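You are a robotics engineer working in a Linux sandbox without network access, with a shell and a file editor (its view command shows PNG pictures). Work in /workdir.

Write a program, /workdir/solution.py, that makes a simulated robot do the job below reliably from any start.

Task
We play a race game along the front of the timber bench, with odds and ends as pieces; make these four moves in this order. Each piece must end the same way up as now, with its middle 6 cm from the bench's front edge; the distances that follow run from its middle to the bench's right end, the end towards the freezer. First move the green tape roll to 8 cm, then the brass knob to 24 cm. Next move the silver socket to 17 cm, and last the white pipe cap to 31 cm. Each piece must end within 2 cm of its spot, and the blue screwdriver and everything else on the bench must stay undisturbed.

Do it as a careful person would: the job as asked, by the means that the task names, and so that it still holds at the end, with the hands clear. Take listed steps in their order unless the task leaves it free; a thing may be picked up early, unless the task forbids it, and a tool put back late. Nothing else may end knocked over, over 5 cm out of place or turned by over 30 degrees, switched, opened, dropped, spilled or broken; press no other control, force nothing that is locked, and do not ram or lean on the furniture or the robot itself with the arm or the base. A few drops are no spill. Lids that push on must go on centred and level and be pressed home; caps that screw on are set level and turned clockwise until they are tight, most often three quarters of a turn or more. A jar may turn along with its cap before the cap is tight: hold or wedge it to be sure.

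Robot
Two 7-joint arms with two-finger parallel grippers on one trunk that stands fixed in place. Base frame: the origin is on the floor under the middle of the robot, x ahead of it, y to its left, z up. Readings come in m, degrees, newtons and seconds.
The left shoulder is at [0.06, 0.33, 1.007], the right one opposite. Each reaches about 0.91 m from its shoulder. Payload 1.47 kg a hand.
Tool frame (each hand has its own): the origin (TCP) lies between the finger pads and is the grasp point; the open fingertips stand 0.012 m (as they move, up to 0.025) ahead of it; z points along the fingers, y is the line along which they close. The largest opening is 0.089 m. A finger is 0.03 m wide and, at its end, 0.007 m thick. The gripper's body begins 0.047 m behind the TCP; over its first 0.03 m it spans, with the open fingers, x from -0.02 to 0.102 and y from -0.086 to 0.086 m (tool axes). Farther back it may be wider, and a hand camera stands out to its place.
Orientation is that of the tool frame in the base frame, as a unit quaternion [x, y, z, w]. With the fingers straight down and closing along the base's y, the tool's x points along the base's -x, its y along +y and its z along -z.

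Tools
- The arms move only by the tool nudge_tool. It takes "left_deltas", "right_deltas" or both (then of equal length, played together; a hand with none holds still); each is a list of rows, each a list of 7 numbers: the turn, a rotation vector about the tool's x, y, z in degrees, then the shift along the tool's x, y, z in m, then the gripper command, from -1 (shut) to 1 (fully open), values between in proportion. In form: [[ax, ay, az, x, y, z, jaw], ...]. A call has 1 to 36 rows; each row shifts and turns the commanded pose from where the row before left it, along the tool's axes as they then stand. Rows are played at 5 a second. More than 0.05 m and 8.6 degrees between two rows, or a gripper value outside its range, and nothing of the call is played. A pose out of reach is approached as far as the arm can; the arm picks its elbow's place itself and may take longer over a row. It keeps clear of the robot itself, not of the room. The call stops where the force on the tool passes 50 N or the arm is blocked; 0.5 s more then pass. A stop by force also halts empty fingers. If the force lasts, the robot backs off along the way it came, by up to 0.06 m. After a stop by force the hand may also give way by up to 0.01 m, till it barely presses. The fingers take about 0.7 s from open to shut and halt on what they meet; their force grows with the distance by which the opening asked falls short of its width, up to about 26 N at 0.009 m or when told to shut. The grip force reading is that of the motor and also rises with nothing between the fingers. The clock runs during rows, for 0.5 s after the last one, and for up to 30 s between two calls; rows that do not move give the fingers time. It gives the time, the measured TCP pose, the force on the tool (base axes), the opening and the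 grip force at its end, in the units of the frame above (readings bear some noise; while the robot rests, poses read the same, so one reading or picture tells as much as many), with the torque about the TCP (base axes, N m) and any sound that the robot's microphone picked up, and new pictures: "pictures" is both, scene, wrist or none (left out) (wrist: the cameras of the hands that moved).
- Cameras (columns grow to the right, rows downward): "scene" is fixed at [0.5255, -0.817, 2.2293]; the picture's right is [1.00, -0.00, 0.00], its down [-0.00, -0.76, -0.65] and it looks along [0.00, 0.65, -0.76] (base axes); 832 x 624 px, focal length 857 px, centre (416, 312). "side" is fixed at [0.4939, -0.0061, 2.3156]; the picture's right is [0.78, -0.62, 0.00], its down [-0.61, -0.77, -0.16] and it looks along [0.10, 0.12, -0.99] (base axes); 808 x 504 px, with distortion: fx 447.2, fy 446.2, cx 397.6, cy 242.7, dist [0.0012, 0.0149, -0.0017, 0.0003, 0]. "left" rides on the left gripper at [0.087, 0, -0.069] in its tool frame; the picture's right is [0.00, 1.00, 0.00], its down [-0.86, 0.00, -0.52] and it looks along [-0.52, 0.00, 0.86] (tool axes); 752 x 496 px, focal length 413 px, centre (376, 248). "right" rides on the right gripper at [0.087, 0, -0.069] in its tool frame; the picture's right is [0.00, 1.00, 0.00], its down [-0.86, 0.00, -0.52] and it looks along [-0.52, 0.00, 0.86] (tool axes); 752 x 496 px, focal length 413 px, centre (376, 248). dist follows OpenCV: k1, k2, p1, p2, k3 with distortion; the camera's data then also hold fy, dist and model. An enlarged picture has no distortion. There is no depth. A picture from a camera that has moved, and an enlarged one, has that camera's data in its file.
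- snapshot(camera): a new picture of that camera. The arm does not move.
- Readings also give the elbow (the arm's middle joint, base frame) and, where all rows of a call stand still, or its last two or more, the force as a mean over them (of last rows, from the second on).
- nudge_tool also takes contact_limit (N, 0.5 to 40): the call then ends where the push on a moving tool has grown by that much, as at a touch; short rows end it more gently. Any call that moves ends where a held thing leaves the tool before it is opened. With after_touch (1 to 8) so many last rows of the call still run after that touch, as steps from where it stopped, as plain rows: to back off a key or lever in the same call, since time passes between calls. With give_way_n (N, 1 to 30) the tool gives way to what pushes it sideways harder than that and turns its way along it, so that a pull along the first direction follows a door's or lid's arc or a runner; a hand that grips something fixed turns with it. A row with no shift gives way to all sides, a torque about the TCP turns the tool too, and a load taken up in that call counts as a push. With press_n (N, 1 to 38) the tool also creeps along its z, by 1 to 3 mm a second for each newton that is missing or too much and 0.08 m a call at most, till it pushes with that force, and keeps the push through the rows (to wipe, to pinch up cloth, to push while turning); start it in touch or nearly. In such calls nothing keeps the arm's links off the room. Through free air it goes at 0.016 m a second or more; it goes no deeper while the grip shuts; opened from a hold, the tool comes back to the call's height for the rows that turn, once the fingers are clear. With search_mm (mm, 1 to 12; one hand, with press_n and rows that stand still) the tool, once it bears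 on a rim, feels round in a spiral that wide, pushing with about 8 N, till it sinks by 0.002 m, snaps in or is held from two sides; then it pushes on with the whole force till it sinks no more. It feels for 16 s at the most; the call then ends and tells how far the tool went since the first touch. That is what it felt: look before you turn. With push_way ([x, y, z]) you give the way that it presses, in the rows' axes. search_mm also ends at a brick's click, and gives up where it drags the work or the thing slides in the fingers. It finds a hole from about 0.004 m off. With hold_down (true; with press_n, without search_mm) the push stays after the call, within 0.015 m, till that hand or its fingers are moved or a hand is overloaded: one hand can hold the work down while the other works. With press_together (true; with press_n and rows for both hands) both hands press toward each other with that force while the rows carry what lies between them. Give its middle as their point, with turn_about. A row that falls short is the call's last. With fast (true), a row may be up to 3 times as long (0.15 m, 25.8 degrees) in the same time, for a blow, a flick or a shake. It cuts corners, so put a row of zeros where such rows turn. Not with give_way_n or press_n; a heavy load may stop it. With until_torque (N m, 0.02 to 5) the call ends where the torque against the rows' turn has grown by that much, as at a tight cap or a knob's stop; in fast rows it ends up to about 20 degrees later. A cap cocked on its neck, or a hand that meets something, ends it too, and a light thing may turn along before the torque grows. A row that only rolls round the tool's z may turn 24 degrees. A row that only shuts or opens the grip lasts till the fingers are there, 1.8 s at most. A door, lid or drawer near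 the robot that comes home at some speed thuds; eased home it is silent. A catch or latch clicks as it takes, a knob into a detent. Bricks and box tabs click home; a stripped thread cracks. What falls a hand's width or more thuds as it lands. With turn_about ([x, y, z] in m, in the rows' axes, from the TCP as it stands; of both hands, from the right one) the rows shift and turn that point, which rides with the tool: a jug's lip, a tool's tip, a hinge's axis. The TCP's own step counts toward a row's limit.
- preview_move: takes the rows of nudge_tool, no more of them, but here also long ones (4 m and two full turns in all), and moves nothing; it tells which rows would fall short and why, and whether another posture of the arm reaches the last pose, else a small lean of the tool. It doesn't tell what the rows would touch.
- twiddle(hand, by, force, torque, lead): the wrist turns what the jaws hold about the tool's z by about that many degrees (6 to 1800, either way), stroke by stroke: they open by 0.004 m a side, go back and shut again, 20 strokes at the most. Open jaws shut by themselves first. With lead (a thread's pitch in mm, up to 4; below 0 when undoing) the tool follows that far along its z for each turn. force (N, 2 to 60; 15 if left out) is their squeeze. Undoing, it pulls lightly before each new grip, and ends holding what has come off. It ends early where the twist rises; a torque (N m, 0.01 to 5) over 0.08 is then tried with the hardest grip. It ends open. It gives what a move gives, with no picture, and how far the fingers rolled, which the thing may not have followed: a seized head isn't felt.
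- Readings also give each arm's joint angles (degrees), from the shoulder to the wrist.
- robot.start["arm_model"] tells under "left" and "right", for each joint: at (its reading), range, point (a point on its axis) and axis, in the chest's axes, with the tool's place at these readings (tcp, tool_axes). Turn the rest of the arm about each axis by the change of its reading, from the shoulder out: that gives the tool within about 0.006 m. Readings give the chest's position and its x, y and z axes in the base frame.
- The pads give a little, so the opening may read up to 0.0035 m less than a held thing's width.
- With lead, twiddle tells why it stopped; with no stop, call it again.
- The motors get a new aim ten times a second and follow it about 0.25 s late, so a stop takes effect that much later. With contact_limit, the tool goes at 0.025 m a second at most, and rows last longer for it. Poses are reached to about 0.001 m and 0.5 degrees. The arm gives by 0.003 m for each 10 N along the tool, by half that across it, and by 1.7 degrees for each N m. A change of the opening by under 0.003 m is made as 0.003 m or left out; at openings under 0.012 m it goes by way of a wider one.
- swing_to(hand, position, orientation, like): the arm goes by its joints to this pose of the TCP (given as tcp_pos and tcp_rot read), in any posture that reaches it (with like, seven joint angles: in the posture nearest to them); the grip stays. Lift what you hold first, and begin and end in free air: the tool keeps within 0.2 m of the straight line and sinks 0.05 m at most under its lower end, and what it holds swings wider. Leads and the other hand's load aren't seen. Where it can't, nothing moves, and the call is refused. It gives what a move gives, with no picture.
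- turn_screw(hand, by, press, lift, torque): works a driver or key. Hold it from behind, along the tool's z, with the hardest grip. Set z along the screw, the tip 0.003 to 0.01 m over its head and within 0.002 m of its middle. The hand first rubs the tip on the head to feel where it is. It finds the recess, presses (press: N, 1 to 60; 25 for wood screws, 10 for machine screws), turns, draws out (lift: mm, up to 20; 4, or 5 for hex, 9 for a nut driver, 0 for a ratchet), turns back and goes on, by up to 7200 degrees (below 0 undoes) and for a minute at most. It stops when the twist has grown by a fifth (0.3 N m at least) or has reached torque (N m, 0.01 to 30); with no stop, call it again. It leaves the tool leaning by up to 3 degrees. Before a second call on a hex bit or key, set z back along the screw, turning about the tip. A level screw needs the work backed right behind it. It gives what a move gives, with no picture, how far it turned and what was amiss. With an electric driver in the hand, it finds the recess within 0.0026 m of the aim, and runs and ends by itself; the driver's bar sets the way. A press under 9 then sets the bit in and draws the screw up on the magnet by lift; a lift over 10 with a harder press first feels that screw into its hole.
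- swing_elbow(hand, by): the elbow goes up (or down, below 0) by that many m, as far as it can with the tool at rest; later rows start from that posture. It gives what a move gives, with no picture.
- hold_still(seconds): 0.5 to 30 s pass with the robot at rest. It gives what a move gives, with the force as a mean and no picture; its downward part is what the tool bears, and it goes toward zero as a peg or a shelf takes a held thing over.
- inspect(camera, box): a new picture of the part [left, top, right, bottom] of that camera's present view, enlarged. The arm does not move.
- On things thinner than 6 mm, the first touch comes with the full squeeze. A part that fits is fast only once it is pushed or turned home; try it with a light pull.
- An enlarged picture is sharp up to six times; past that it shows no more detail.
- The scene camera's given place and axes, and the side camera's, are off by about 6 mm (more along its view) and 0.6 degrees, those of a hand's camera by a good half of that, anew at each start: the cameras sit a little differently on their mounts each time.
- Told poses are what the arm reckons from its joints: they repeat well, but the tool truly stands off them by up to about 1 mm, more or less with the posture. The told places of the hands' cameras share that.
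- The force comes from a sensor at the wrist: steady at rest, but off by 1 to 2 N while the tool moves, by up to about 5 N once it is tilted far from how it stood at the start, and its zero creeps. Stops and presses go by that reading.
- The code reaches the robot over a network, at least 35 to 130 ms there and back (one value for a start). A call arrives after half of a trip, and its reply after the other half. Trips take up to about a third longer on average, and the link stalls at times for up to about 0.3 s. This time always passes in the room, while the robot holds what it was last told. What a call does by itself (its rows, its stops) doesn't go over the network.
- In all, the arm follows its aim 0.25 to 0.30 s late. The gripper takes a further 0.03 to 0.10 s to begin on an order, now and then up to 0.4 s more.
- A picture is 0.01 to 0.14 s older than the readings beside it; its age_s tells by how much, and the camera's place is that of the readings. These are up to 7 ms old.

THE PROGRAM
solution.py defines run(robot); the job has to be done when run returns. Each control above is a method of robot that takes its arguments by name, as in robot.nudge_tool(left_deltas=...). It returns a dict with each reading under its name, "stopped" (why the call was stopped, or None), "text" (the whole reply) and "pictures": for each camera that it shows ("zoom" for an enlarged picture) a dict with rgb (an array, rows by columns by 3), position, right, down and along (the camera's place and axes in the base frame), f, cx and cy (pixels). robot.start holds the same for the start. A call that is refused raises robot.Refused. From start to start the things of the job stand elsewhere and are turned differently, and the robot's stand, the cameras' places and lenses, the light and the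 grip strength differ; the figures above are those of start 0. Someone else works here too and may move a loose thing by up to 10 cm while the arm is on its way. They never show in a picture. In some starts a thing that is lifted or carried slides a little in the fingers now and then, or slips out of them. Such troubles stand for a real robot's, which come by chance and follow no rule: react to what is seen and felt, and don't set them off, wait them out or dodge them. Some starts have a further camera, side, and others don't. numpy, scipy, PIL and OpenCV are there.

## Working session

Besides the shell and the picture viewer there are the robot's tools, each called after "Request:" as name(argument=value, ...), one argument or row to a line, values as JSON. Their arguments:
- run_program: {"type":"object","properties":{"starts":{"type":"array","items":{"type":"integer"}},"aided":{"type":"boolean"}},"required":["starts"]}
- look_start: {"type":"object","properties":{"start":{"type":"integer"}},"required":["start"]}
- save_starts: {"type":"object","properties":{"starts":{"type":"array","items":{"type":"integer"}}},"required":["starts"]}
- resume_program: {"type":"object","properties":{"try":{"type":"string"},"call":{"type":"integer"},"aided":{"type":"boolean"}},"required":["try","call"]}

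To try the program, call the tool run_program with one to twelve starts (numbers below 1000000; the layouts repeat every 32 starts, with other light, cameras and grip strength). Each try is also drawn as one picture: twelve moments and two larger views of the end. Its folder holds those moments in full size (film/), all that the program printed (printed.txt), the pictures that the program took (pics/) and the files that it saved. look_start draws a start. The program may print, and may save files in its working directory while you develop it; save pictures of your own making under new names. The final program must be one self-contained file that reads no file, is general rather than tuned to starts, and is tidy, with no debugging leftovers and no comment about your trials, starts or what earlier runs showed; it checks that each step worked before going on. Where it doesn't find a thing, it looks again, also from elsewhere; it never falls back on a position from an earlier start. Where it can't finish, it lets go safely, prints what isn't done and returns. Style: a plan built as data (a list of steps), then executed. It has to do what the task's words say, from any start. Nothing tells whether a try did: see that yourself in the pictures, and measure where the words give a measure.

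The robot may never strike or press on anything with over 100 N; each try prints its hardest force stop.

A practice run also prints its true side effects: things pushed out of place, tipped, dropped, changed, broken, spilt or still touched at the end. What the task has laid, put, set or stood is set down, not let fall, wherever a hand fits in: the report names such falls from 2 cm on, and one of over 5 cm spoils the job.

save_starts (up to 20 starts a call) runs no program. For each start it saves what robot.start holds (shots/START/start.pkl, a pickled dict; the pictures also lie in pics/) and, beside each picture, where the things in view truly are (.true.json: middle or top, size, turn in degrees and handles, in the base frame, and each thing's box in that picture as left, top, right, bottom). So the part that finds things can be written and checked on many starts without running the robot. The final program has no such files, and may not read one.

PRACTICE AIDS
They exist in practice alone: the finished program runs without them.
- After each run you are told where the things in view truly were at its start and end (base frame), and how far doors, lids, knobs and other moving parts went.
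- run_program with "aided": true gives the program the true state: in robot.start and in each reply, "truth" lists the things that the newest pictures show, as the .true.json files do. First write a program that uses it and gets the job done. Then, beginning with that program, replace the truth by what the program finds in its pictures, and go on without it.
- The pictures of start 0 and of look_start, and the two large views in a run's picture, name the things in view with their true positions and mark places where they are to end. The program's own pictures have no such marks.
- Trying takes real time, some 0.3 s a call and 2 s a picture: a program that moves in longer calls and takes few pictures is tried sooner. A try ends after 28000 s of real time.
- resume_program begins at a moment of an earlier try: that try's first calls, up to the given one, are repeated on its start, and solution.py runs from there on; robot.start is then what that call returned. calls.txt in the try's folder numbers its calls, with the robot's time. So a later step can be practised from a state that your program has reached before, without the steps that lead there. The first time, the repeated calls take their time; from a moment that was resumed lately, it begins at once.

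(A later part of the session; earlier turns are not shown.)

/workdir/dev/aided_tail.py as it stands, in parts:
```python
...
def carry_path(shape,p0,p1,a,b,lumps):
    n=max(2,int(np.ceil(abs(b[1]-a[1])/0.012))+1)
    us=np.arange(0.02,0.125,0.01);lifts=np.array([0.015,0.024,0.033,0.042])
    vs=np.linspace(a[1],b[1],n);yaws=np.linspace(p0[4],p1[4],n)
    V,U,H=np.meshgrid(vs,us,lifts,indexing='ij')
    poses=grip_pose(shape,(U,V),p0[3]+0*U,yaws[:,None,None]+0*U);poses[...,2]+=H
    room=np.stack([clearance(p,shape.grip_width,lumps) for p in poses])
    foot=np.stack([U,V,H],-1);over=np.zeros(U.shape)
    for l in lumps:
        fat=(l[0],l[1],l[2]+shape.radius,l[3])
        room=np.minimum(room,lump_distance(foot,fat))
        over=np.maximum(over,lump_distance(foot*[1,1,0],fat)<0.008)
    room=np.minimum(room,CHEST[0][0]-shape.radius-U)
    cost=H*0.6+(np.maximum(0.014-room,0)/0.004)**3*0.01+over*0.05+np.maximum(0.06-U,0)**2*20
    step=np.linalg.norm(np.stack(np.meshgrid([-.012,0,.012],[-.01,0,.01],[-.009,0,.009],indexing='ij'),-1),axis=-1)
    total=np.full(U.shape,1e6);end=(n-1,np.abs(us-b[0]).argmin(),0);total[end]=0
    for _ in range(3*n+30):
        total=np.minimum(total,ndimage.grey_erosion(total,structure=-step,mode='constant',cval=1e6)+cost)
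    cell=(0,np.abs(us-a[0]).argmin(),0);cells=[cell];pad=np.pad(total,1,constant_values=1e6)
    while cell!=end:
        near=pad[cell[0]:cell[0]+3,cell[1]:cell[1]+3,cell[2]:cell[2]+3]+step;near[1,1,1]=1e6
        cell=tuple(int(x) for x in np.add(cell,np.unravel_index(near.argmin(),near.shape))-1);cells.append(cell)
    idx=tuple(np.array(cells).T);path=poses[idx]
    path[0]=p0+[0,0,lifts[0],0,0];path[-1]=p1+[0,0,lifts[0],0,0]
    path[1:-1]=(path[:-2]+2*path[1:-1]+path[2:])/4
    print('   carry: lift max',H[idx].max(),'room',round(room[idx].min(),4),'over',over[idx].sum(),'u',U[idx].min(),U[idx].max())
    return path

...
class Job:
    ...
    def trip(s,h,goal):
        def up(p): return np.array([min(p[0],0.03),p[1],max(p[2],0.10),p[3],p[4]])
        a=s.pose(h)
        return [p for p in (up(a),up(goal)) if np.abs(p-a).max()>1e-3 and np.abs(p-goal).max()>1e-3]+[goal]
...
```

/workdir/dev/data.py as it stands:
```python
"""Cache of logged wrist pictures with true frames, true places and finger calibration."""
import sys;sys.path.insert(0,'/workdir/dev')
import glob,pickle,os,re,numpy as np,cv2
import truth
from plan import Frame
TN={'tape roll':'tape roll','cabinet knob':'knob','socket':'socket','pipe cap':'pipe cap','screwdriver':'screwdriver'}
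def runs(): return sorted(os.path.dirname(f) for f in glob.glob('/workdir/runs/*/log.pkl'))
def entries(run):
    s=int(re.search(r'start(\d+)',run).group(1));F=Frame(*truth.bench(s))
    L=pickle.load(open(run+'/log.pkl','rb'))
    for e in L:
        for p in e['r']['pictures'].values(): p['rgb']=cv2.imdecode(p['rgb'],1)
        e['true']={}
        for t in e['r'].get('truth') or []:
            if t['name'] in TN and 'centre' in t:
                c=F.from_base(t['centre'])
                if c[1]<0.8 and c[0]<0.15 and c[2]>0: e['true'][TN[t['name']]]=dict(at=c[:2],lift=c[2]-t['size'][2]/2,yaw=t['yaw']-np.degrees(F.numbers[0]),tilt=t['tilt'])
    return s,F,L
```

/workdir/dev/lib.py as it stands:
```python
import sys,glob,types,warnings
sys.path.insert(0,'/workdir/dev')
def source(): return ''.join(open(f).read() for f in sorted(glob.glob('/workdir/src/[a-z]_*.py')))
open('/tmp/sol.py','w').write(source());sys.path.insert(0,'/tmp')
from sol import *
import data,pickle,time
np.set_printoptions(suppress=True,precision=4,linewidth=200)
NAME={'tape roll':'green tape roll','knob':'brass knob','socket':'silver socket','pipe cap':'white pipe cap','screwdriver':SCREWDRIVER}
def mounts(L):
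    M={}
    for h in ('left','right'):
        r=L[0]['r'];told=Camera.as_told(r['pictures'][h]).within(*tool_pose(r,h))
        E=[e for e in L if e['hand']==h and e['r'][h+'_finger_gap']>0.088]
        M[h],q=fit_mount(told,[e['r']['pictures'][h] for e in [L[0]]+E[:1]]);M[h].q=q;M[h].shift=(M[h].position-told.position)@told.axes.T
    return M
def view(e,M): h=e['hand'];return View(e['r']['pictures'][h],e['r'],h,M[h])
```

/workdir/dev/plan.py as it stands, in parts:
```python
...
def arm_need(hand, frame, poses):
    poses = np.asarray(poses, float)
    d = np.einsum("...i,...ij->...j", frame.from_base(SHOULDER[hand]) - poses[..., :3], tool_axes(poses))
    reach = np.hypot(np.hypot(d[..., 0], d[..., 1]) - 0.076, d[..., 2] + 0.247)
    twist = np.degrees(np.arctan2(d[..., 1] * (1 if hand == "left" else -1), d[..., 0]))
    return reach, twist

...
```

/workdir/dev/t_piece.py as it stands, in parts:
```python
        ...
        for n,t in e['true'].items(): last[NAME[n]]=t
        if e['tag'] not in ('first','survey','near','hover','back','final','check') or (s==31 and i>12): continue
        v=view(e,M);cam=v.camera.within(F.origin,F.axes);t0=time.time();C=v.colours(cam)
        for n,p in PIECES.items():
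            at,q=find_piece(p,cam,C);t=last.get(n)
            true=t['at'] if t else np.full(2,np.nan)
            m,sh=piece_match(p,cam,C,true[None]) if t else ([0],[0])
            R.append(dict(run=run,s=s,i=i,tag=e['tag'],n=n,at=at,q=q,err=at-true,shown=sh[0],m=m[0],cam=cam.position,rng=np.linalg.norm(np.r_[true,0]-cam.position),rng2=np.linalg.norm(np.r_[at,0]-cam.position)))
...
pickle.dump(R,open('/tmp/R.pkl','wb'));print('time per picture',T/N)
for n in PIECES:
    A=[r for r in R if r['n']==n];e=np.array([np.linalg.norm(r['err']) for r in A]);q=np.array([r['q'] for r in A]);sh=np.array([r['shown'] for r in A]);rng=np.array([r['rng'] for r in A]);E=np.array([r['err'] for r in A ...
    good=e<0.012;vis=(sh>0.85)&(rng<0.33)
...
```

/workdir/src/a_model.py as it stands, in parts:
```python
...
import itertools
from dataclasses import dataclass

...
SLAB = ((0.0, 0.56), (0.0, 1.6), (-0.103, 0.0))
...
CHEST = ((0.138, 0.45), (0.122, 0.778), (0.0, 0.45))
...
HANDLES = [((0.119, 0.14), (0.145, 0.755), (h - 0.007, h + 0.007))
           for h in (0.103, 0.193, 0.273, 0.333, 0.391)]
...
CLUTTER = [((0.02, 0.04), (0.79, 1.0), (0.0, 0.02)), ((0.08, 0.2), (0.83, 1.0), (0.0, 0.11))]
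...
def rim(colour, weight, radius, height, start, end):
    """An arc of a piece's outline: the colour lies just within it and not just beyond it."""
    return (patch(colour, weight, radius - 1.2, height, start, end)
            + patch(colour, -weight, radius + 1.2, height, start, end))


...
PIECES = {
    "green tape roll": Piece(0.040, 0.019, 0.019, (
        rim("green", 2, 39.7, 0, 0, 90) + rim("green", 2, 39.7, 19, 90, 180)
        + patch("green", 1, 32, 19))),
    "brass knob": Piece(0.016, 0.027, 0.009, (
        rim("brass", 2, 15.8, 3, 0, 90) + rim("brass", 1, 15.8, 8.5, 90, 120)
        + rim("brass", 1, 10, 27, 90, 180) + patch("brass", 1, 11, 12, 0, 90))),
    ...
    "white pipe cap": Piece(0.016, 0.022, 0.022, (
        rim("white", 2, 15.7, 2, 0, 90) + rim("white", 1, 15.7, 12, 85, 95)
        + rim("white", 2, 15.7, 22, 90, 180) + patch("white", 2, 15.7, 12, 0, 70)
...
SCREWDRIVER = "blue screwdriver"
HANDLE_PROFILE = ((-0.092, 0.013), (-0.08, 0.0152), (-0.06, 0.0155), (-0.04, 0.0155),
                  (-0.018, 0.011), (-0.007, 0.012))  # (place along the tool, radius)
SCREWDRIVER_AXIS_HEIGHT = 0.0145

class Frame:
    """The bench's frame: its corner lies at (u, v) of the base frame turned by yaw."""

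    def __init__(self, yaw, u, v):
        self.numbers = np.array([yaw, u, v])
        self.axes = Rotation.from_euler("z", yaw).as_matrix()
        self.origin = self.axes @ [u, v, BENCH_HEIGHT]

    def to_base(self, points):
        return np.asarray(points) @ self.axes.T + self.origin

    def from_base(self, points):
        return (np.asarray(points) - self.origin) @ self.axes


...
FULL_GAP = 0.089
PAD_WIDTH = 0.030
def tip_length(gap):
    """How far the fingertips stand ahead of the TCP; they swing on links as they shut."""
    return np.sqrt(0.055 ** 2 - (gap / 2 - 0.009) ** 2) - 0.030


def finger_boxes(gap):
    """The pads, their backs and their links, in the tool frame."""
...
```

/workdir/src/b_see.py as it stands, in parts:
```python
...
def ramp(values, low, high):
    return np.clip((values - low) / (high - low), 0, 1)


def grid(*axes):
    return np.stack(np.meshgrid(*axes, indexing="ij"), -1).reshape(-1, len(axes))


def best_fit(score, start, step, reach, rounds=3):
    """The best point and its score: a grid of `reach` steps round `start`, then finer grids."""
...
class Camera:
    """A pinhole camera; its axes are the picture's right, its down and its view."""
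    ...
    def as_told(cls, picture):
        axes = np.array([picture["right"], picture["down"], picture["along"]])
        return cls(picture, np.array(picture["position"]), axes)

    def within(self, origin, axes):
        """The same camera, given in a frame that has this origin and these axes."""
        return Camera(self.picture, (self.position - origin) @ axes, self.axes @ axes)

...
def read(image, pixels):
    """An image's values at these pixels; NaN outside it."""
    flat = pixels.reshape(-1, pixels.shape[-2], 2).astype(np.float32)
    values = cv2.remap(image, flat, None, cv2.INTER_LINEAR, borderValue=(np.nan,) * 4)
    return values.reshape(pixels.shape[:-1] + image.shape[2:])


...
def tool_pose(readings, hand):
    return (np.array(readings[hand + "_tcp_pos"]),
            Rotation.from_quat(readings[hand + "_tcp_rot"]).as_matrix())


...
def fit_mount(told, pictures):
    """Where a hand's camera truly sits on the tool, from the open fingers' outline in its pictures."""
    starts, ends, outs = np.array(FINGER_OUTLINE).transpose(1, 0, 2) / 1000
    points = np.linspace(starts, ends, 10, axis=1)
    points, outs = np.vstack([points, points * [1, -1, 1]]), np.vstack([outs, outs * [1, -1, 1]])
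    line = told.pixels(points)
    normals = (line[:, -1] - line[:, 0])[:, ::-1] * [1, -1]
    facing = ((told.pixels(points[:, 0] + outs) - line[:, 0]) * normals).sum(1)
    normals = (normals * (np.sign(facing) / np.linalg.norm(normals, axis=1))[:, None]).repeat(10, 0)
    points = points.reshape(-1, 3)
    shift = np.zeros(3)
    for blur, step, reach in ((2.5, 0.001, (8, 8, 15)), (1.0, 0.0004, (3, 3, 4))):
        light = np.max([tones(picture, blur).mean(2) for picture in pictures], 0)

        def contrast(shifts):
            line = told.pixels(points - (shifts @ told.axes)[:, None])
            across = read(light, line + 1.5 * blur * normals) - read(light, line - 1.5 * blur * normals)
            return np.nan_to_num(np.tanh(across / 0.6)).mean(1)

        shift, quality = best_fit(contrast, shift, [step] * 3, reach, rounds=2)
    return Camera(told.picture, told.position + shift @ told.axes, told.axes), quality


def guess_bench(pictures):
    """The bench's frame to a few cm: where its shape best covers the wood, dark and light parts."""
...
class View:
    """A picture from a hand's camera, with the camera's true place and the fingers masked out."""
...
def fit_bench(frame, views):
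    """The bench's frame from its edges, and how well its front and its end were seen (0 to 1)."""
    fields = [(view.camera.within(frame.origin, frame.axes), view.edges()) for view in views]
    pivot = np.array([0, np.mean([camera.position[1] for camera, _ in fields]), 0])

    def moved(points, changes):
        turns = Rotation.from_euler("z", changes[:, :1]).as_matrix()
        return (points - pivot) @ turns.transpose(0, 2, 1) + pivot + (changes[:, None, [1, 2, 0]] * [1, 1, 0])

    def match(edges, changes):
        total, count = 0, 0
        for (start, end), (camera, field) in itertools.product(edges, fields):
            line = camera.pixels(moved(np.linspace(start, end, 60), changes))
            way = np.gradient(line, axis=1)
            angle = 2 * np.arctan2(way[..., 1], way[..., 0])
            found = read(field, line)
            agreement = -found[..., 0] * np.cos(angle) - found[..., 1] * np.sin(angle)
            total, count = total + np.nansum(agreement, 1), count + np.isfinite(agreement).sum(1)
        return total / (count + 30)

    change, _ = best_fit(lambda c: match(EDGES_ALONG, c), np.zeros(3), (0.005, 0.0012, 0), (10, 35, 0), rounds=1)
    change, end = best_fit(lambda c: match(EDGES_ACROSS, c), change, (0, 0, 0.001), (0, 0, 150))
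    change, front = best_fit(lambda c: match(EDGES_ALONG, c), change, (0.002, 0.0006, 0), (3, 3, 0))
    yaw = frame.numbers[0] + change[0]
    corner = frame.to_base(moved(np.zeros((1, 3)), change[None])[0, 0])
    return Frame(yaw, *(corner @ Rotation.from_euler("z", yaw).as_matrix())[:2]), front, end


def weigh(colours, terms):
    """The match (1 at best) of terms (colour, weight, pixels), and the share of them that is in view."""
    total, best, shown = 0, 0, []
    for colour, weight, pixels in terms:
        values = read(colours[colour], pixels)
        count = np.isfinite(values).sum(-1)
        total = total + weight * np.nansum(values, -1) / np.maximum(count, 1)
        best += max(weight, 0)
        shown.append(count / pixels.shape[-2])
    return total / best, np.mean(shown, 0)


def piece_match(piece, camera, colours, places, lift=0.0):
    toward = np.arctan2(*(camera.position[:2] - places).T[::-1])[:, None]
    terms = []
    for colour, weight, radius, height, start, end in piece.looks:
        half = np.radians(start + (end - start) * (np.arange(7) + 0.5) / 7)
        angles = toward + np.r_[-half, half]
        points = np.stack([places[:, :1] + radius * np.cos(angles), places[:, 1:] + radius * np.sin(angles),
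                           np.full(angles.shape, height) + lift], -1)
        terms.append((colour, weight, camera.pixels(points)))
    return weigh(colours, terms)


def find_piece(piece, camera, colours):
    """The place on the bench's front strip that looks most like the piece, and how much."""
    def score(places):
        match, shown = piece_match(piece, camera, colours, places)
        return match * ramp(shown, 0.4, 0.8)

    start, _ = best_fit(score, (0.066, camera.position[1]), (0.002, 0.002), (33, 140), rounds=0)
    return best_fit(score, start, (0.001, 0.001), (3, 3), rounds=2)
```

View /workdir/viz/k.png

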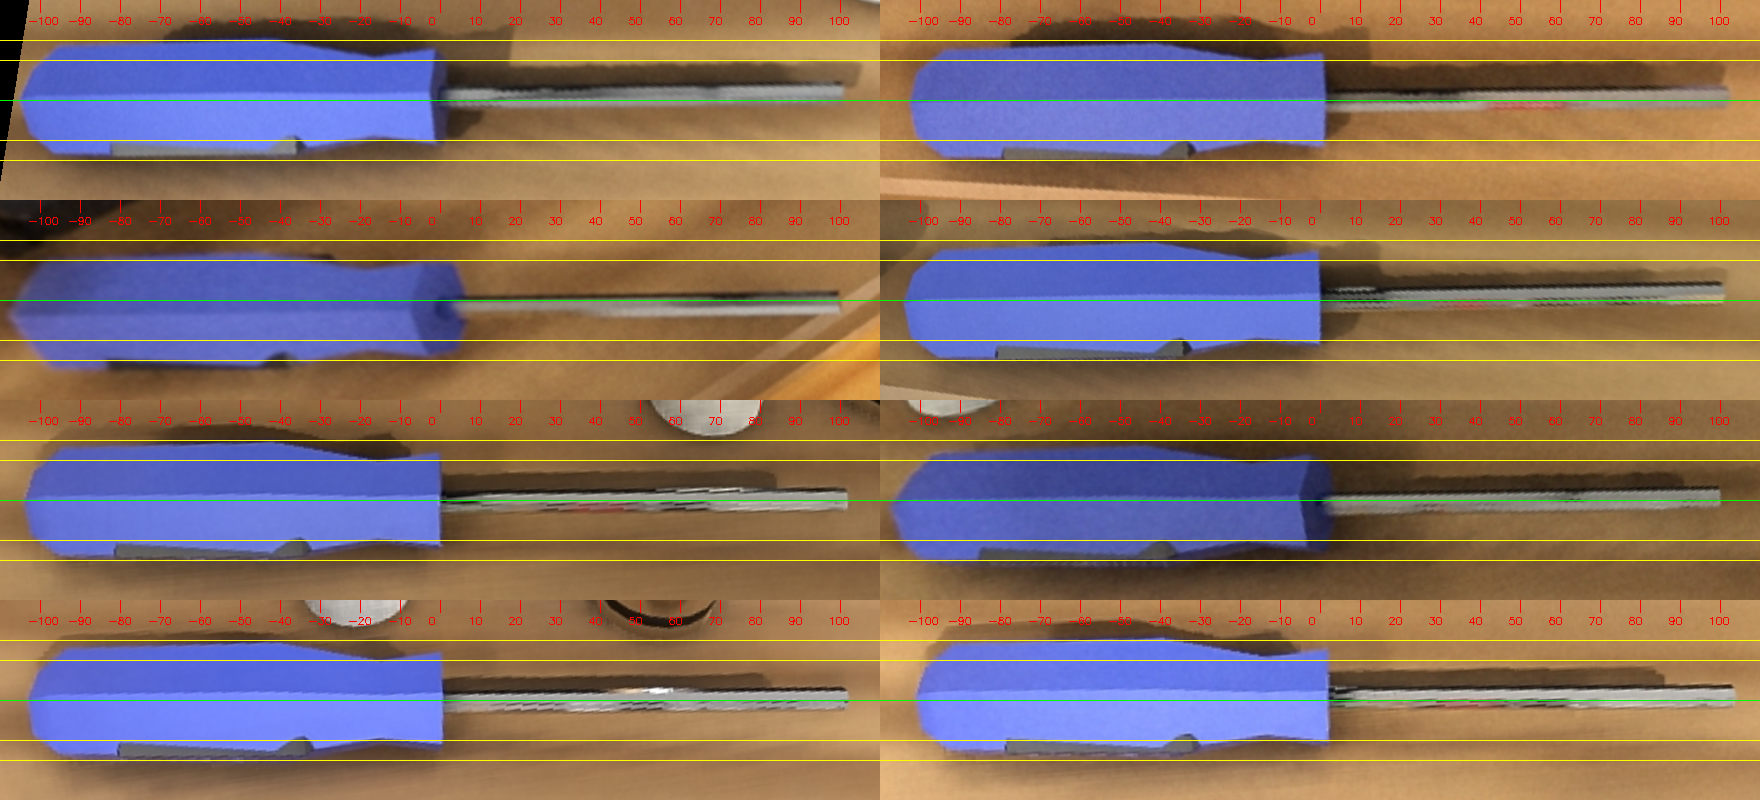

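```bash
cd /workdir; python3 - <<'E'
s=open('src/a_model.py').read()
a=s.index('HANDLE_PROFILE');b=s.index('class Frame')
s=s[:a]+'''SCREWDRIVER_AXIS_HEIGHT = 0.015
# Pairs of lines beside its axis: colour, weight, then from, to and aside in mm from the handle's middle.
SCREWDRIVER_LOOKS = [("blue", 2, -42, 10, 11), ("blue", -2, -42, 10, 16.5), ("blue", 1, 25, 48, 8),
                     ("blue", -1, 28, 48, 14.5), ("blue", 1, -49, -46, 2), ("blue", -1, -58, -55, 2),
                     ("blue", -1, 57, 62, 7), ("grey", 3, 62, 148, 0.7), ("grey", -1.5, 66, 148, 6)]


'''+s[b:]
s=s.replace('rim("brass", 2, 15.8, 3, 0, 90)','rim("brass", 2, 15.8, 2.3, 0, 90)').replace('rim("white", 2, 15.7, 2, 0, 90)','rim("white", 2, 15.7, 1.3, 0, 90)')
open('src/a_model.py','w').write(s)
s=open('src/b_see.py').read()
a=s.index('def weigh')
s=s[:a]+'''def weigh(colours, terms):
    """How well terms (colour, weight, pixels) match: 1 at best, and less if much is out of view."""
    total, most, shown = 0, 0, []
    for colour, weight, pixels in terms:
        values = read(colours[colour], pixels)
        count = np.isfinite(values).sum(-1)
        total = total + weight * np.nansum(values, -1) / np.maximum(count, 1)
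        most += max(weight, 0)
        shown.append(count / pixels.shape[-2])
    return total / most * ramp(np.mean(shown, 0), 0.4, 0.8)


def find_piece(piece, camera, colours):
    """The place (u, v) before the chest that looks most like the piece, and how well it matches."""
    def match(places):
        toward = np.arctan2(*(camera.position[:2] - places).T[::-1])[:, None]
        terms = []
        for colour, weight, radius, height, start, end in piece.looks:
            half = np.radians(start + (end - start) * (np.arange(7) + 0.5) / 7)
            angles = toward + np.r_[-half, half]
            points = np.stack([places[:, :1] + radius * np.cos(angles),
                               places[:, 1:] + radius * np.sin(angles), np.full(angles.shape, height)], -1)
            terms.append((colour, weight, camera.pixels(points)))
        return weigh(colours, terms) * (places[:, 1] > 0) * (places[:, 1] < CLUTTER[1][1][0])

    start, _ = best_fit(match, (0.066, camera.position[1]), (0.002, 0.002), (33, 140), rounds=0)
    return best_fit(match, start, (0.001, 0.001), (3, 3), rounds=2)


def find_screwdriver(camera, colours):
    """The handle's middle (u, v) with the angle that the shaft points to, and how well they match."""
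    def match(poses):
        middle = np.c_[poses[:, :2], np.full(len(poses), SCREWDRIVER_AXIS_HEIGHT)]
        way = np.c_[np.cos(poses[:, 2]), np.sin(poses[:, 2]), np.zeros(len(poses))]
        across = np.cross(way, middle - camera.position)
        across /= np.linalg.norm(across, axis=1, keepdims=True)
        terms = []
        for colour, weight, start, end, aside in SCREWDRIVER_LOOKS:
            offsets = grid(np.linspace(start, end, 6), (-aside, aside)) / 1000
            terms.append((colour, weight, camera.pixels(middle[:, None] + offsets @ np.stack([way, across], 1))))
        return weigh(colours, terms)

    strip = grid(np.arange(-0.01, 0.14, 0.003), np.arange(0, 0.85, 0.003), [SCREWDRIVER_AXIS_HEIGHT])
    blue = strip[read(colours["blue"], camera.pixels(strip)) > 0.5]
    if len(blue) < 200:
        return None, 0.0
    return best_fit(match, (*np.median(blue[:, :2], 0), 0), (0.003, 0.003, np.radians(2)), (4, 4, 90))
'''
open('src/b_see.py','w').write(s)
E
cat > src/c_plan.py <<'E'


# ------------------------------------------------------------------ planning

SHOULDERS = {"left": (0.06, 0.33, 1.007), "right": (0.06, -0.33, 1.007)}
LEANS = np.arange(15, 51, 5)
YAWS = np.array([-60, -50, -40, -30, -22, -15, -10, -5, 0, 5, 10, 15, 22, 30, 40, 50, 60])
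PAD_FLOAT = 0.002  # the pads' lowest corner stays this far over the bench
HOVER = 0.045  # drawn back by this height, the fingers clear everything in the game
LIFTS = np.array([0.012, 0.023, 0.034, 0.045])


def tool_axes(poses):
    lean, yaw = np.radians(poses[..., 3]), np.radians(poses[..., 4])
    cl, sl, cy, sy = np.cos(lean), np.sin(lean), np.cos(yaw), np.sin(yaw)
    rows = [(-cl * cy, -sy, sl * cy), (-cl * sy, cy, sl * sy), (-sl, 0 * sl, -cl)]
    return np.stack([np.stack(row, -1) for row in rows], -2)


def raised(poses, height):
    return poses + np.array([0, 0, height, 0, 0])


def drawn_back(poses, height):
    """The poses pulled back along the fingers till they are this much higher."""
    fingers = tool_axes(poses)[..., 2]
    return np.concatenate([poses[..., :3] + fingers * height / fingers[..., 2:], poses[..., 3:]], -1)


def hand_points(gap):
    """Points all over the fingers, the gripper's body and its camera, in the tool frame."""
    def skin(box, step):
        points = grid(*[np.linspace(low, high, int(np.ceil((high - low) / step)) + 1) for low, high in box])
        return points[box_distance(points, box) > -1e-6]

    body = [((-0.024, 0.028), (-0.05, 0.05), (-0.10, -0.048)),
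            ((-0.038, 0.038), (-0.045, 0.045), (-0.20, -0.11)),
            ((-0.058, -0.03), (-0.025, 0.025), (-0.124, -0.082))]
    camera = [(x, y, z) for y in (-0.016, 0, 0.016)
              for x, z in ((0.098, -0.066), (0.112, -0.088), (0.074, -0.078), (0.086, -0.072), (0.05, -0.108))]
    steps = (0.008, 0.011, 0.015, 0.025) * 2
    return np.vstack([*map(skin, finger_boxes(gap), steps), *[skin(box, 0.022) for box in body], camera])


def box_distance(points, box):
    low, high = np.array(box).T
    beyond = np.maximum(low - points, points - high)
    return np.linalg.norm(np.maximum(beyond, 0), axis=-1) + np.minimum(beyond.max(-1), 0)


@dataclass(frozen=True)
class Lump:
    """Something that lies on the bench: all within `radius` of a line, up to `height`."""
    start: np.ndarray
    end: np.ndarray
    radius: float
    height: float

    def distance(self, points, margin=0.0):
        line, offset = self.end - self.start, points[..., :2] - self.start
        share = np.clip(offset @ line / max(line @ line, 1e-9), 0, 1)
        side = np.linalg.norm(offset - share[..., None] * line, axis=-1) - self.radius - margin
        top = points[..., 2] - self.height
        return np.hypot(np.maximum(side, 0), np.maximum(top, 0)) + np.minimum(np.maximum(side, top), 0)


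def lumps_of(name, place):
    if name in PIECES:
        return [Lump(place, place, PIECES[name].radius, PIECES[name].height)]
    middle, way = place[:2], np.array([np.cos(place[2]), np.sin(place[2])])
    return [Lump(middle - 0.038 * way, middle + 0.04 * way, 0.016, 0.03),
            Lump(middle + 0.05 * way, middle + 0.149 * way, 0.003, 0.019)]


def clearance(poses, gap, lumps):
    """The least distance from the hand in each pose to the furniture and the lumps."""
    shape = hand_points(gap)
    points = (shape @ np.swapaxes(tool_axes(poses), -1, -2) + poses[..., None, :3]).astype(np.float32)
    distances = [box_distance(points, box).min(-1) for box in (CHEST, *HANDLES[:2], *CLUTTER)]
    distances.append(box_distance(points[..., shape[:, 2] < -0.045, :], SLAB).min(-1))
    return np.min(distances + [lump.distance(points).min(-1) for lump in lumps], 0)


def strain(hand, frame, poses):
    """A cost that grows as the arm nears its full stretch or the end of its last joint."""
    shoulder = np.einsum("...i,...ij->...j", frame.from_base(SHOULDERS[hand]) - poses[..., :3], tool_axes(poses))
    x, y, z = np.moveaxis(shoulder, -1, 0)
    stretch = np.hypot(np.hypot(x, y) - 0.076, z + 0.247)
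    twist = np.degrees(np.arctan2(y if hand == "left" else -y, x))
    cost = (np.maximum(stretch - 0.59, 0) / 0.02) ** 2 + (np.maximum(14 - twist, 0) / 10) ** 2
    return np.where((stretch > 0.643) | (twist < -25), np.inf, cost)


def open_gap(piece):
    return min(2 * piece.radius + 0.012, FULL_GAP)


def holding_pose(piece, u, v, lean, yaw, setback):
    """The pose that holds a piece standing at (u, v), with the pads' lowest corner `setback` before it."""
    u, v = u - setback * np.cos(np.radians(yaw)), v - setback * np.sin(np.radians(yaw))
    poses = np.stack(np.broadcast_arrays(u, v, PAD_FLOAT, lean, yaw), -1)
    poses[..., :3] -= tool_axes(poses) @ [PAD_WIDTH / 2, 0, tip_length(2 * piece.radius)]
    return poses


@dataclass(frozen=True)
class Grip:
    """One way to take a piece at `start` and to set it down at `end`."""
    cost: float
    hand: str
    piece: Piece
    start: np.ndarray
    end: np.ndarray
    setback: float
    pick: np.ndarray
    drop: np.ndarray


def best_grip(piece, start, end, lumps, effort):
    """The grip with the most room and the least effort(hand, poses); its cost is inf if none fits."""
    leans = np.radians(LEANS)
    # Close to the chest the fingers have to stay short, and so meet the piece higher up.
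    setbacks = np.maximum(start[0] + PAD_WIDTH * np.cos(leans) - (CHEST[0][0] - 0.005), 0.004)
    contact_low = PAD_FLOAT + setbacks * np.tan(leans)
    lean_cost = ((LEANS - 25) / 15) ** 2 + (np.maximum(contact_low + 0.003 - piece.grip_top, 0) / 0.001) ** 2
    poses, costs = [], []
    for place in (start, end):
        held = holding_pose(piece, *place, LEANS[:, None], YAWS, setbacks[:, None])
        way = np.stack([drawn_back(held, height) for height in (0, 0.012, 0.026, HOVER)])
        room = clearance(way, open_gap(piece), lumps).min(0)
        tight = np.where(room < 0.0015, np.inf, (np.maximum(0.012 - room, 0) / 0.004) ** 2)
        poses.append(held)
        costs.append({hand: tight + (YAWS / 60) ** 2 + effort(hand, way).max(0) for hand in SHOULDERS})
    grips = []
    for hand, lean in itertools.product(SHOULDERS, range(len(LEANS))):
        pick, drop = costs[0][hand][lean], costs[1][hand][lean]
        grips.append(Grip(pick.min() + drop.min() + lean_cost[lean], hand, piece, start, end, setbacks[lean],
                          poses[0][lean, pick.argmin()], poses[1][lean, drop.argmin()]))
    return min(grips, key=lambda grip: grip.cost)


def carry_path(grip, lumps):
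    """Poses that carry the piece low over the bench: round other things, and over them only at need."""
    piece, count = grip.piece, int(abs(grip.end[1] - grip.start[1]) / 0.01) + 2
    depths = np.arange(0.02, 0.121, 0.005)
    v, u, lift = np.meshgrid(np.linspace(grip.start[1], grip.end[1], count), depths, LIFTS, indexing="ij")
    yaws = np.linspace(grip.pick[4], grip.drop[4], count)[:, None, None]
    poses = holding_pose(piece, u, v, grip.pick[3], yaws, grip.setback)
    poses[..., 2] += lift
    room = np.stack([clearance(row, 2 * piece.radius, lumps) for row in poses])
    room = np.minimum(room, CHEST[0][0] - piece.radius - u)
    above = np.zeros(u.shape, bool)
    for lump in lumps:
        room = np.minimum(room, lump.distance(np.stack([u, v, lift], -1), piece.radius))
        above |= lump.distance(np.stack([u, v, 0 * lift], -1), piece.radius) < 0.002
    cost = 0.6 * lift + 0.01 * (np.maximum(0.014 - room, 0) / 0.004) ** 3 + 0.25 * above
    cost += 20 * np.maximum(0.06 - u, 0) ** 2  # what slips near the edge may fall off it

    steps = np.linalg.norm(grid((-0.01, 0, 0.01), (-0.005, 0, 0.005), (-0.011, 0, 0.011)), axis=1).reshape(3, 3, 3)
    cell, last = (0, np.abs(depths - grip.start[0]).argmin(), 0), (count - 1, np.abs(depths - grip.end[0]).argmin(), 0)
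    to_go = np.full(u.shape, 1e6)
    to_go[last] = 0
    for _ in range(2 * count + 60):
        to_go = np.minimum(to_go, cost + ndimage.grey_erosion(to_go, structure=-steps, mode="constant", cval=1e6))
    to_go, steps[1, 1, 1] = np.pad(to_go, 1, constant_values=1e6), 1e6
    path = [raised(grip.pick, LIFTS[0])]
    while cell != last:
        around = to_go[tuple(slice(index, index + 3) for index in cell)] + steps
        cell = tuple(np.add(cell, np.unravel_index(around.argmin(), around.shape)) - 1)
        path.append(poses[cell])
    path[-1] = raised(grip.drop, LIFTS[0])
    return path


def viewpoint(v, stand_off, effort):
    """The hand and pose that best look down on the front strip at v."""
    lean, yaw = grid((10, 15, 20, 25, 30), YAWS[np.abs(YAWS) <= 40]).T
    turn = np.radians(yaw)
    poses = np.c_[0.06 - stand_off * np.cos(turn), v - stand_off * np.sin(turn), np.full(len(yaw), 0.15), lean, yaw]
    costs = {hand: effort(hand, poses) + (yaw / 25) ** 2 + ((lean - 10) / 10) ** 2 for hand in SHOULDERS}
    hand = min(costs, key=lambda hand: costs[hand].min())
    return hand, poses[costs[hand].argmin()]
E
cat > src/d_act.py <<'E'


# ------------------------------------------------------------------ acting

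class Stuck(Exception):
    """A step can't be done."""


class Arm:
    """One arm with its gripper and its camera."""

    def __init__(self, robot, hand):
        self.robot, self.hand, self.readings = robot, hand, robot.start
        self.gap, self.holding = FULL_GAP, None
        self.open_pictures = [robot.start["pictures"][hand]]
        self.told_mount = Camera.as_told(self.open_pictures[0]).within(*tool_pose(robot.start, hand))
        self.mount = fit_mount(self.told_mount, self.open_pictures)

    def pose(self, frame):
        position, axes = tool_pose(self.readings, self.hand)
        axes = frame.axes.T @ axes
        angles = np.arctan2(-axes[2, 0], -axes[2, 2]), np.arctan2(-axes[0, 1], axes[1, 1])
        return np.r_[frame.from_base(position), np.degrees(angles)]

    def miss(self, frame, pose):
        """How far the hand is from a pose, in m; a degree counts as a millimetre."""
        return np.linalg.norm((self.pose(frame) - pose) * [1, 1, 1, 0.001, 0.001])

    def play(self, rows, **options):
        """Plays rows of turn and shift with the present opening; tells whether they ran to their end."""
        jaw = float(np.clip(2 * self.gap / FULL_GAP - 1, -1, 1))
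        rows = [[*map(float, row), jaw] for row in rows]
        for first in range(0, len(rows), 36):
            self.readings = self.robot.nudge_tool(**{self.hand + "_deltas": rows[first:first + 36]}, **options)
            if self.readings["stopped"]:
                return False
        return True

    def go(self, frame, path, step, **options):
        """Moves straight from pose to pose, by `step` m a row at most, and comes to rest."""
        position, axes = tool_pose(self.readings, self.hand)
        rows = []
        for pose in path:
            shift = frame.to_base(pose[:3]) - position
            turn = Rotation.from_matrix(axes.T @ frame.axes @ tool_axes(pose)).as_rotvec(degrees=True)
            count = int(max(np.linalg.norm(shift) / step, np.linalg.norm(turn) / 7)) + 1
            for _ in range(count):
                rows.append([*turn / count, *shift @ axes / count])
                axes = axes @ Rotation.from_rotvec(turn / count, degrees=True).as_matrix()
            position = position + shift
        return self.play(rows + [np.zeros(6)], **options)

    def travel(self, frame, pose):
        """Goes to a pose in free air; all but short ways lead high along the bench's edge."""
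        path = [pose]
        if self.miss(frame, pose) > 0.02:
            path = [np.r_[min(u, 0.03), v, max(h, 0.1), lean, yaw]
                    for u, v, h, lean, yaw in (self.pose(frame), pose)] + path
        return self.go(frame, path, 0.035)

    def set_gap(self, gap):
        self.gap = gap
        self.play([np.zeros(6)])

    def grips(self, piece):
        return abs(self.readings[self.hand + "_finger_gap"] - 2 * piece.radius) < 0.0045

    def let_go(self, frame):
        """Opens round what the hand holds and draws back from it."""
        self.set_gap(open_gap(self.holding))
        self.holding = None
        self.go(frame, [drawn_back(self.pose(frame), HOVER)], 0.01)

    def picture(self):
        picture = self.robot.snapshot(camera=self.hand)["pictures"][self.hand]
        if self.gap == FULL_GAP and len(self.open_pictures) < 4:
            self.open_pictures.append(picture)
            self.mount = fit_mount(self.told_mount, self.open_pictures)
        return View(picture, self.readings, self.hand, self.mount)


@dataclass(frozen=True)
class Sighting:
    place: np.ndarray
    doubt: float  # about how far off the place may be


class Job:
    """The steps of the plan, and what has been seen so far."""

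    GOOD_MATCH = 0.62
    CLOSE_ENOUGH = 0.008
    ATTEMPTS = 14

    def __init__(self, robot):
        self.arms = {hand: Arm(robot, hand) for hand in SHOULDERS}
        self.frame = guess_bench([robot.start["pictures"][name] for name in ("scene", "left", "right")])
        self.seen, self.placed = {}, {}
        self.awkward = []  # (hand, pose) where an arm fell short or was stopped

    # --- getting about

    def effort(self, hand, poses):
        cost = strain(hand, self.frame, poses)
        for awkward_hand, pose in self.awkward:
            if awkward_hand == hand:
                cost = cost + 8 * np.exp(-(((poses - pose) / [0.05, 0.05, 0.08, 6, 12]) ** 2).sum(-1))
        return cost

    def park(self, arm):
        side = 1 if arm.hand == "left" else -1
        heading = 40 * side - np.degrees(self.frame.numbers[0])
        pose = np.r_[self.frame.from_base([0.30, 0.36 * side, 1.25]), 10, heading]
        if arm.miss(self.frame, pose) > 0.03:
            arm.travel(self.frame, pose)

    def bring(self, hand, pose, gap):
        """Takes a hand to a pose, with the other one out of its way; tells whether it got there."""
        arm = self.arms[hand]
        self.park(self.arms["left" if hand == "right" else "right"])
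        arm.gap = gap
        if arm.travel(self.frame, pose) and arm.miss(self.frame, pose) < 0.006:
            return True
        self.awkward.append((hand, pose))
        return False

    # --- looking

    def view_of(self, v, stand_off=0.06, favourite=None):
        hand, pose = viewpoint(v, stand_off, lambda hand, poses: self.effort(hand, poses) - 8 * (hand == favourite))
        self.bring(hand, pose, FULL_GAP)
        return self.arms[hand].picture()

    def take_in(self, view):
        """Notes the things that a view shows, where it shows them better than before or elsewhere."""
        camera = view.camera.within(self.frame.origin, self.frame.axes)
        colours = view.colours(camera)
        finds = {name: find_piece(piece, camera, colours) for name, piece in PIECES.items()}
        finds[SCREWDRIVER] = find_screwdriver(camera, colours)
        for name, (place, match) in finds.items():
            if match < self.GOOD_MATCH:
                continue
            sight = camera.position - [*place[:2], 0.015]
            doubt, known = 0.004 * (sight @ sight) / sight[2] / match, self.seen.get(name)
            if (known is None or doubt < 1.3 * known.doubt
                    or np.linalg.norm((place - known.place)[:2]) > 3 * (doubt + known.doubt)):
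                self.seen[name] = Sighting(place, doubt)

    def search(self, names, near=0.4):
        """Looks from one place after another, the nearest first, till all these things are found."""
        lookouts = sorted([near, 0.08, 0.2, 0.32, 0.44, 0.56, 0.68, 0.76], key=lambda v: abs(v - near))
        for stand_off, v in itertools.product((0.05, 0.11), lookouts):
            if all(name in self.seen for name in names):
                return
            self.take_in(self.view_of(v, stand_off))
        missing = [name for name in names if name not in self.seen]
        if missing:
            raise Stuck("can't find the " + " or the ".join(missing) + " standing on the bench")

    def look_for(self, name, view):
        """Finds a piece afresh: in this view, or else by searching."""
        last = self.seen.pop(name)
        self.take_in(view)
        self.search([name], last.place[1])
        return self.seen[name].place

    def lumps(self, *without):
        return [lump for name, sighting in self.seen.items() if name not in without
                for lump in lumps_of(name, sighting.place)]

    # --- handling

    def grip_for(self, name, end, start=None, without=None):
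        start = self.seen[name].place if start is None else start
        lumps = self.lumps(name, without)
        grip = best_grip(PIECES[name], start, end, lumps, self.effort)
        room = min(lump.distance(np.r_[end, 0], PIECES[name].radius) for lump in lumps)
        return grip if room > 0.003 else replace(grip, cost=np.inf)

    def free_places(self, name, near):
        """A few roomy places for a piece, the nearest to v = near first."""
        places = grid((0.05, 0.09), np.arange(0.06, 0.75, 0.03), [0])
        room = np.min([lump.distance(places, PIECES[name].radius) for lump in self.lumps(name)], 0)
        return sorted(places[room > 0.02, :2], key=lambda place: abs(place[1] - near))[:8]

    def next_trip(self, name, spot):
        """The piece and grip that bring a move on: straight there, by a stop-over, or making room first."""
        here, direct = self.seen[name].place, self.grip_for(name, spot)
        trips = [(direct.cost, name, direct)]
        if direct.cost > 25:
            for stop in self.free_places(name, (here[1] + spot[1]) / 2):
                first = self.grip_for(name, stop)
                trips.append((10 + first.cost + self.grip_for(name, spot, start=stop).cost, name, first))
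        if min(trip[0] for trip in trips) == np.inf:
            for other in PIECES.keys() - self.placed.keys() - {name}:
                if self.grip_for(name, spot, without=other).cost < np.inf:
                    grips = [self.grip_for(other, place) for place in self.free_places(other, self.seen[other].place[1])
                             if min(np.linalg.norm(place - here), np.linalg.norm(place - spot)) > 0.09]
                    trips += [(grip.cost, other, grip) for grip in grips]
        cost, name, grip = min(trips, key=lambda trip: trip[0])
        if cost == np.inf:
            raise Stuck("the hand has no room to take it or to set it down")
        return name, grip

    def take(self, grip):
        """From over a piece, goes down round it and shuts; tells whether the fingers have it."""
        arm, piece = self.arms[grip.hand], grip.piece
        arm.holding = piece
        if not arm.go(self.frame, [drawn_back(grip.pick, HOVER - 0.01), grip.pick], 0.005, contact_limit=5):
            arm.go(self.frame, [drawn_back(arm.pose(self.frame), 0.001)], 0.005)
        if arm.miss(self.frame, grip.pick) < 0.007:
            arm.set_gap(2 * piece.radius - 0.012)
            if arm.grips(piece):
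                return True
        self.awkward.append((grip.hand, grip.pick))
        return False

    def carry(self, name, grip):
        """Carries the held piece to the grip's end and stands it there, unless it slips out on the way."""
        arm, path = self.arms[grip.hand], carry_path(grip, self.lumps(name))
        lift_off = raised(drawn_back(arm.pose(self.frame), 0.003), LIFTS[0] - 0.003)
        if arm.go(self.frame, [lift_off], 0.006) and arm.grips(grip.piece):
            arm.go(self.frame, path[1:], 0.015)
        if arm.grips(grip.piece):
            self.lower(arm, grip.drop[2])
        self.seen[name] = Sighting(arm.pose(self.frame)[:2], np.inf)

    def lower(self, arm, height):
        pose = arm.pose(self.frame)
        arm.go(self.frame, [raised(pose, height - 0.0005 - pose[2])], 0.003, contact_limit=7)

    def attempt(self, name, spot):
        """Goes over the next piece to move, and moves it if it still lies where it was seen."""
        name, grip = self.next_trip(name, spot)
        arm = self.arms[grip.hand]
        if not self.bring(grip.hand, drawn_back(grip.pick, HOVER), open_gap(grip.piece)):
            return
        if np.linalg.norm(self.look_for(name, arm.picture()) - grip.start) > 0.008:
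            return
        grip = self.grip_for(name, grip.end)
        if grip.cost == np.inf or grip.hand != arm.hand or arm.miss(self.frame, drawn_back(grip.pick, HOVER)) > 0.02:
            return
        if self.take(grip):
            self.carry(name, grip)
        arm.let_go(self.frame)
        self.look_for(name, arm.picture())

    # --- the steps

    def survey(self):
        """Fixes the bench's front edge and right end, and finds the things of the game."""
        for v, stand_off in ((0.2, 0.12), (0.08, 0.14), (0.33, 0.16)):
            frame, plainness = fit_bench(self.frame, [self.view_of(v, stand_off)])
            if plainness > 0.3:
                break
        else:
            raise Stuck("can't make out the bench's edges")
        self.frame = frame
        views = [self.view_of(v) for v in (0.16, 0.4, 0.64)]
        self.frame, _ = fit_bench(self.frame, views)
        for view in views:
            self.take_in(view)
        self.search([*PIECES, SCREWDRIVER])

    def move(self, name, spot):
        """Brings a piece to its spot, and sees it stand there."""
        spot = np.array(spot)
        hand = self.next_trip(name, spot)[1].hand
        self.take_in(self.view_of((self.seen[name].place[1] + spot[1]) / 2, favourite=hand))
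        for _ in range(self.ATTEMPTS):
            self.attempt(name, spot)
            if np.linalg.norm(self.seen[name].place - spot) < self.CLOSE_ENOUGH:
                self.placed[name] = spot
                return
        raise Stuck("it won't stay on its spot")

    def check(self):
        """Looks at all the pieces once more, and puts back any that has left its spot."""
        for _ in range(3):
            for name in self.placed:
                del self.seen[name]
            self.search(self.placed, np.mean([spot[1] for spot in self.placed.values()]))
            strays = [(name, spot) for name, spot in self.placed.items()
                      if np.linalg.norm(self.seen[name].place - spot) > 1.6 * self.CLOSE_ENOUGH]
            if not strays:
                return
            for name, spot in strays:
                self.move(name, spot)
        raise Stuck("the pieces keep leaving their spots")

    def clear_hands(self):
        for arm in self.arms.values():
            if arm.holding:
                self.lower(arm, holding_pose(arm.holding, 0, 0, *arm.pose(self.frame)[3:], 0)[2])
                arm.let_go(self.frame)
        for arm in sorted(self.arms.values(), key=lambda arm: -arm.pose(self.frame)[0]):
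            self.park(arm)


FROM_FRONT_EDGE = 0.06
PLAN = [
    ("find the bench and the pieces", Job.survey, ()),
    ("move the green tape roll to 8 cm", Job.move, ("green tape roll", (FROM_FRONT_EDGE, 0.08))),
    ("move the brass knob to 24 cm", Job.move, ("brass knob", (FROM_FRONT_EDGE, 0.24))),
    ("move the silver socket to 17 cm", Job.move, ("silver socket", (FROM_FRONT_EDGE, 0.17))),
    ("move the white pipe cap to 31 cm", Job.move, ("white pipe cap", (FROM_FRONT_EDGE, 0.31))),
    ("check that every piece stands on its spot", Job.check, ()),
]


def run(robot):
    job = Job(robot)
    for number, (words, step, arguments) in enumerate(PLAN):
        try:
            step(job, *arguments)
        except (Stuck, robot.Refused) as reason:
            print(f"Could not {words}: {reason}")
            print("Not done: " + "; ".join(words for words, _, _ in PLAN[number:]))
            break
        print("Done:", words)
    job.clear_hands()
E
python3 - <<'E'
import re
s=open('/workdir/src/a_model.py').read()
s=s.replace('from dataclasses import dataclass','from dataclasses import dataclass, replace');open('/workdir/src/a_model.py','w').write(s)
s=open('/workdir/src/b_see.py').read()
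s=s.replace("shift, quality = best_fit(contrast","shift, _ = best_fit(contrast").replace("told.axes, told.axes), quality","told.axes, told.axes)")
s=s.replace("[:2]), front, end","[:2]), min(front, end)").replace("and how well its front and its end were seen (0 to 1)","and how plainly both its front and its end showed (0 to 1)")
open('/workdir/src/b_see.py','w').write(s)
s=open('/workdir/dev/lib.py').read()
s=s.replace("M[h],q=fit_mount","M[h]=fit_mount").replace("M[h].q=q;","")
open('/workdir/dev/lib.py','w').write(s)
s=open('/workdir/dev/t_piece.py').read()
s=s.replace("""        for n,p in PIECES.items():
            at,q=find_piece(p,cam,C);t=last.get(n)
""","""        for n,p in [*PIECES.items(),(SCREWDRIVER,None)]:
            at,q=find_piece(p,cam,C) if p else find_screwdriver(cam,C);t=last.get(n)
            if not p:
                if at is None: at=np.zeros(3)
                at=at[:2]+0.051*np.array([np.cos(at[2]),np.sin(at[2])])
""").replace("m,sh=piece_match(p,cam,C,true[None]) if t else ([0],[0])","rr=p.radius if p else 0.1;m=[0];sh=[np.isfinite(read(C['grey'],cam.pixels(np.nan_to_num(np.r_[true,0])+grid((-rr,0,rr) if p else (-0.01,0.01),(-rr,0,rr),(0,0.02))))).mean() if t else 0]").replace("for n in PIECES:\n    A","for n in [*PIECES,SCREWDRIVER]:\n    A").replace("(s==31 and i>12)","('009_start31' in run and i>9)")
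open('/workdir/dev/t_piece.py','w').write(s)
E
python3 dev/t_piece.py 2>&1 | sed 's/np.float64//g'
```

```text
time per picture 0.5230091588441715
green tape roll visible 59 missed 0 q true [0.49 0.7  0.87 0.93 0.99] q false [0.18 0.19 0.19 0.19 0.19 0.2 ]
   range 0.17 16 mean [-0.7  0.2] sd [1.3 0.6] max [2.4 1.2]
   range 0.23 22 mean [-0.6  0.1] sd [1.2 0.6] max [3.  1.3]
   range 0.28 13 mean [-0.6  0. ] sd [1.2 0.9] max [2.6 1.9]
   range 0.4 16 mean [-0.2  0. ] sd [1.4 1. ] max [4. 2.]
   low [(1, 22, 'back', 0.49, 0), (4, 36, 'back', 0.56, 1), (3, 22, 'back', 0.6, 2), (5, 6, 'hover', 0.71, 2), (5, 5, 'near', 0.78, 1), (19, 6, 'hover', 0.78, 0)]
   false [(4, 42, 'back', 0.2, [0.082, 0.108], (0.037)), (5, 16, 'back', 0.19, [0.072, 0.12], (0.043)), (2, 28, 'back', 0.19, [0.077, 0.113], (0.037)), (5, 28, 'back', 0.19, [0.078, 0.109], (0.035))]
brass knob visible 92 missed 0 q true [0.55 0.64 0.82 0.91 0.99] q false [0.25 0.25 0.26 0.29 0.29 0.38]
   range 0.17 17 mean [-1.1 -0.3] sd [0.9 0.8] max [2.8 1.9]
   range 0.23 56 mean [-1.2 -0.1] sd [1.6 1.1] max [6.2 4.4]
   range 0.28 19 mean [-0.7  0.2] sd [1.2 1.2] max [3.2 2.9]
   range 0.4 2 mean [-0.7  0.3] sd [0.5 0.2] max [1.2 0.5]
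   low [(4, 14, 'hover', 0.55, 4), (4, 18, 'back', 0.55, 4), (4, 6, 'hover', 0.61, 4), (4, 42, 'back', 0.64, 2), (4, 36, 'back', 0.64, 2), (4, 20, 'hover', 0.65, 2)]
   false [(4, 38, 'hover', 0.38, [0.129, 0.825], (0.589)), (2, 23, 'near', 0.29, [0.133, 0.827], (0.593)), (0, 51, 'hover', 0.29, [0.133, 0.828], (0.393)), (0, 56, 'check', 0.26, [0.081, 0.422], (0.017))]
silver socket visible 87 missed 0 q true [0.77 0.84 0.92 0.95 1.  ] q false [0.48 0.49 0.5  0.51 0.52 0.85]
   range 0.17 6 mean [-0.6 -0.1] sd [0.9 0.8] max [1.9 1.4]
   range 0.23 34 mean [-0.1  0.3] sd [1.2 1. ] max [3.2 3.2]
   range 0.28 37 mean [-1.3 -0.3] sd [2.  1.9] max [8.1 7.1]
   range 0.4 20 mean [-2.1 -1.8] sd [2.8 2.6] max [8.2 6.8]
   low [(5, 12, 'hover', 0.77, 2), (4, 14, 'hover', 0.82, 10), (4, 32, 'hover', 0.82, 1), (2, 28, 'back', 0.84, 3), (4, 36, 'back', 0.84, 3), (4, 18, 'back', 0.85, 10)]
   false [(4, 6, 'hover', 0.85, [0.094, 0.563], (0.012)), (7, 28, 'back', 0.52, [0.099, 0.219], (0.062)), (3, 23, 'near', 0.51, [0.075, 0.577], (0.407)), (2, 24, 'hover', 0.5, [0.06, 0.635], (0.466))]
white pipe cap visible 60 missed 2 q true [0.63 0.8  0.93 0.98 1.  ] q false [0.47 0.48 0.48 0.58 0.6  0.66]
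   range 0.17 10 mean [-1.1  0.1] sd [1.  0.3] max [2.6 0.5]
   range 0.23 13 mean [-1.3 -0.3] sd [1.2 1.1] max [2.8 2.7]
   range 0.28 29 mean [-1.1 -0.4] sd [1.5 1.2] max [4.5 3.2]
   range 0.4 18 mean [-0.5  0.4] sd [2.9 3.4] max [7.8 7.9]
   low [(4, 32, 'hover', 0.37, 52), (4, 14, 'hover', 0.48, 12), (2, 18, 'hover', 0.63, 1), (7, 12, 'hover', 0.76, 4), (7, 18, 'hover', 0.78, 3), (4, 42, 'back', 0.8, 2)]
   false [(4, 19, 'near', 0.66, [0.098, 0.651], (0.012)), (4, 11, 'near', 0.6, [0.097, 0.649], (0.014)), (4, 12, 'hover', 0.58, [0.095, 0.651], (0.014)), (4, 14, 'hover', 0.48, [0.111, 0.671], (0.012))]
blue screwdriver visible 20 missed 3 q true [0.63 0.63 0.99 1.   1.  ] q false [0.75 0.79 0.81 0.84 0.88 0.88]
   range 0.17 3 mean [0.1 2.6] sd [0.8 1.7] max [1.2 4.5]
   range 0.23 7 mean [ 1. -2.] sd [0.7 1.6] max [2.2 4.7]
   range 0.28 24 mean [0.1 5.4] sd [1.5 5.2] max [ 4.8 11.7]
   range 0.4 1 mean [-7.9 -9. ] sd [0. 0.] max [7.9 9. ]
   low [(3, 11, 'near', 0.88, 93), (4, 13, 'near', 0.75, 15), (2, 17, 'near', 0.79, 14), (0, 18, 'near', 0.63, 10), (0, 24, 'near', 0.63, 10), (0, 30, 'near', 0.64, 10)]
   false [(2, 24, 'hover', 0.88, [0.04, 0.655], (0.022)), (3, 11, 'near', 0.88, [0.048, 0.748], (0.094)), (0, 36, 'check', 0.84, [0.043, 0.602], (0.013)), (3, 12, 'hover', 0.81, [0.049, 0.635], (0.019))]
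```

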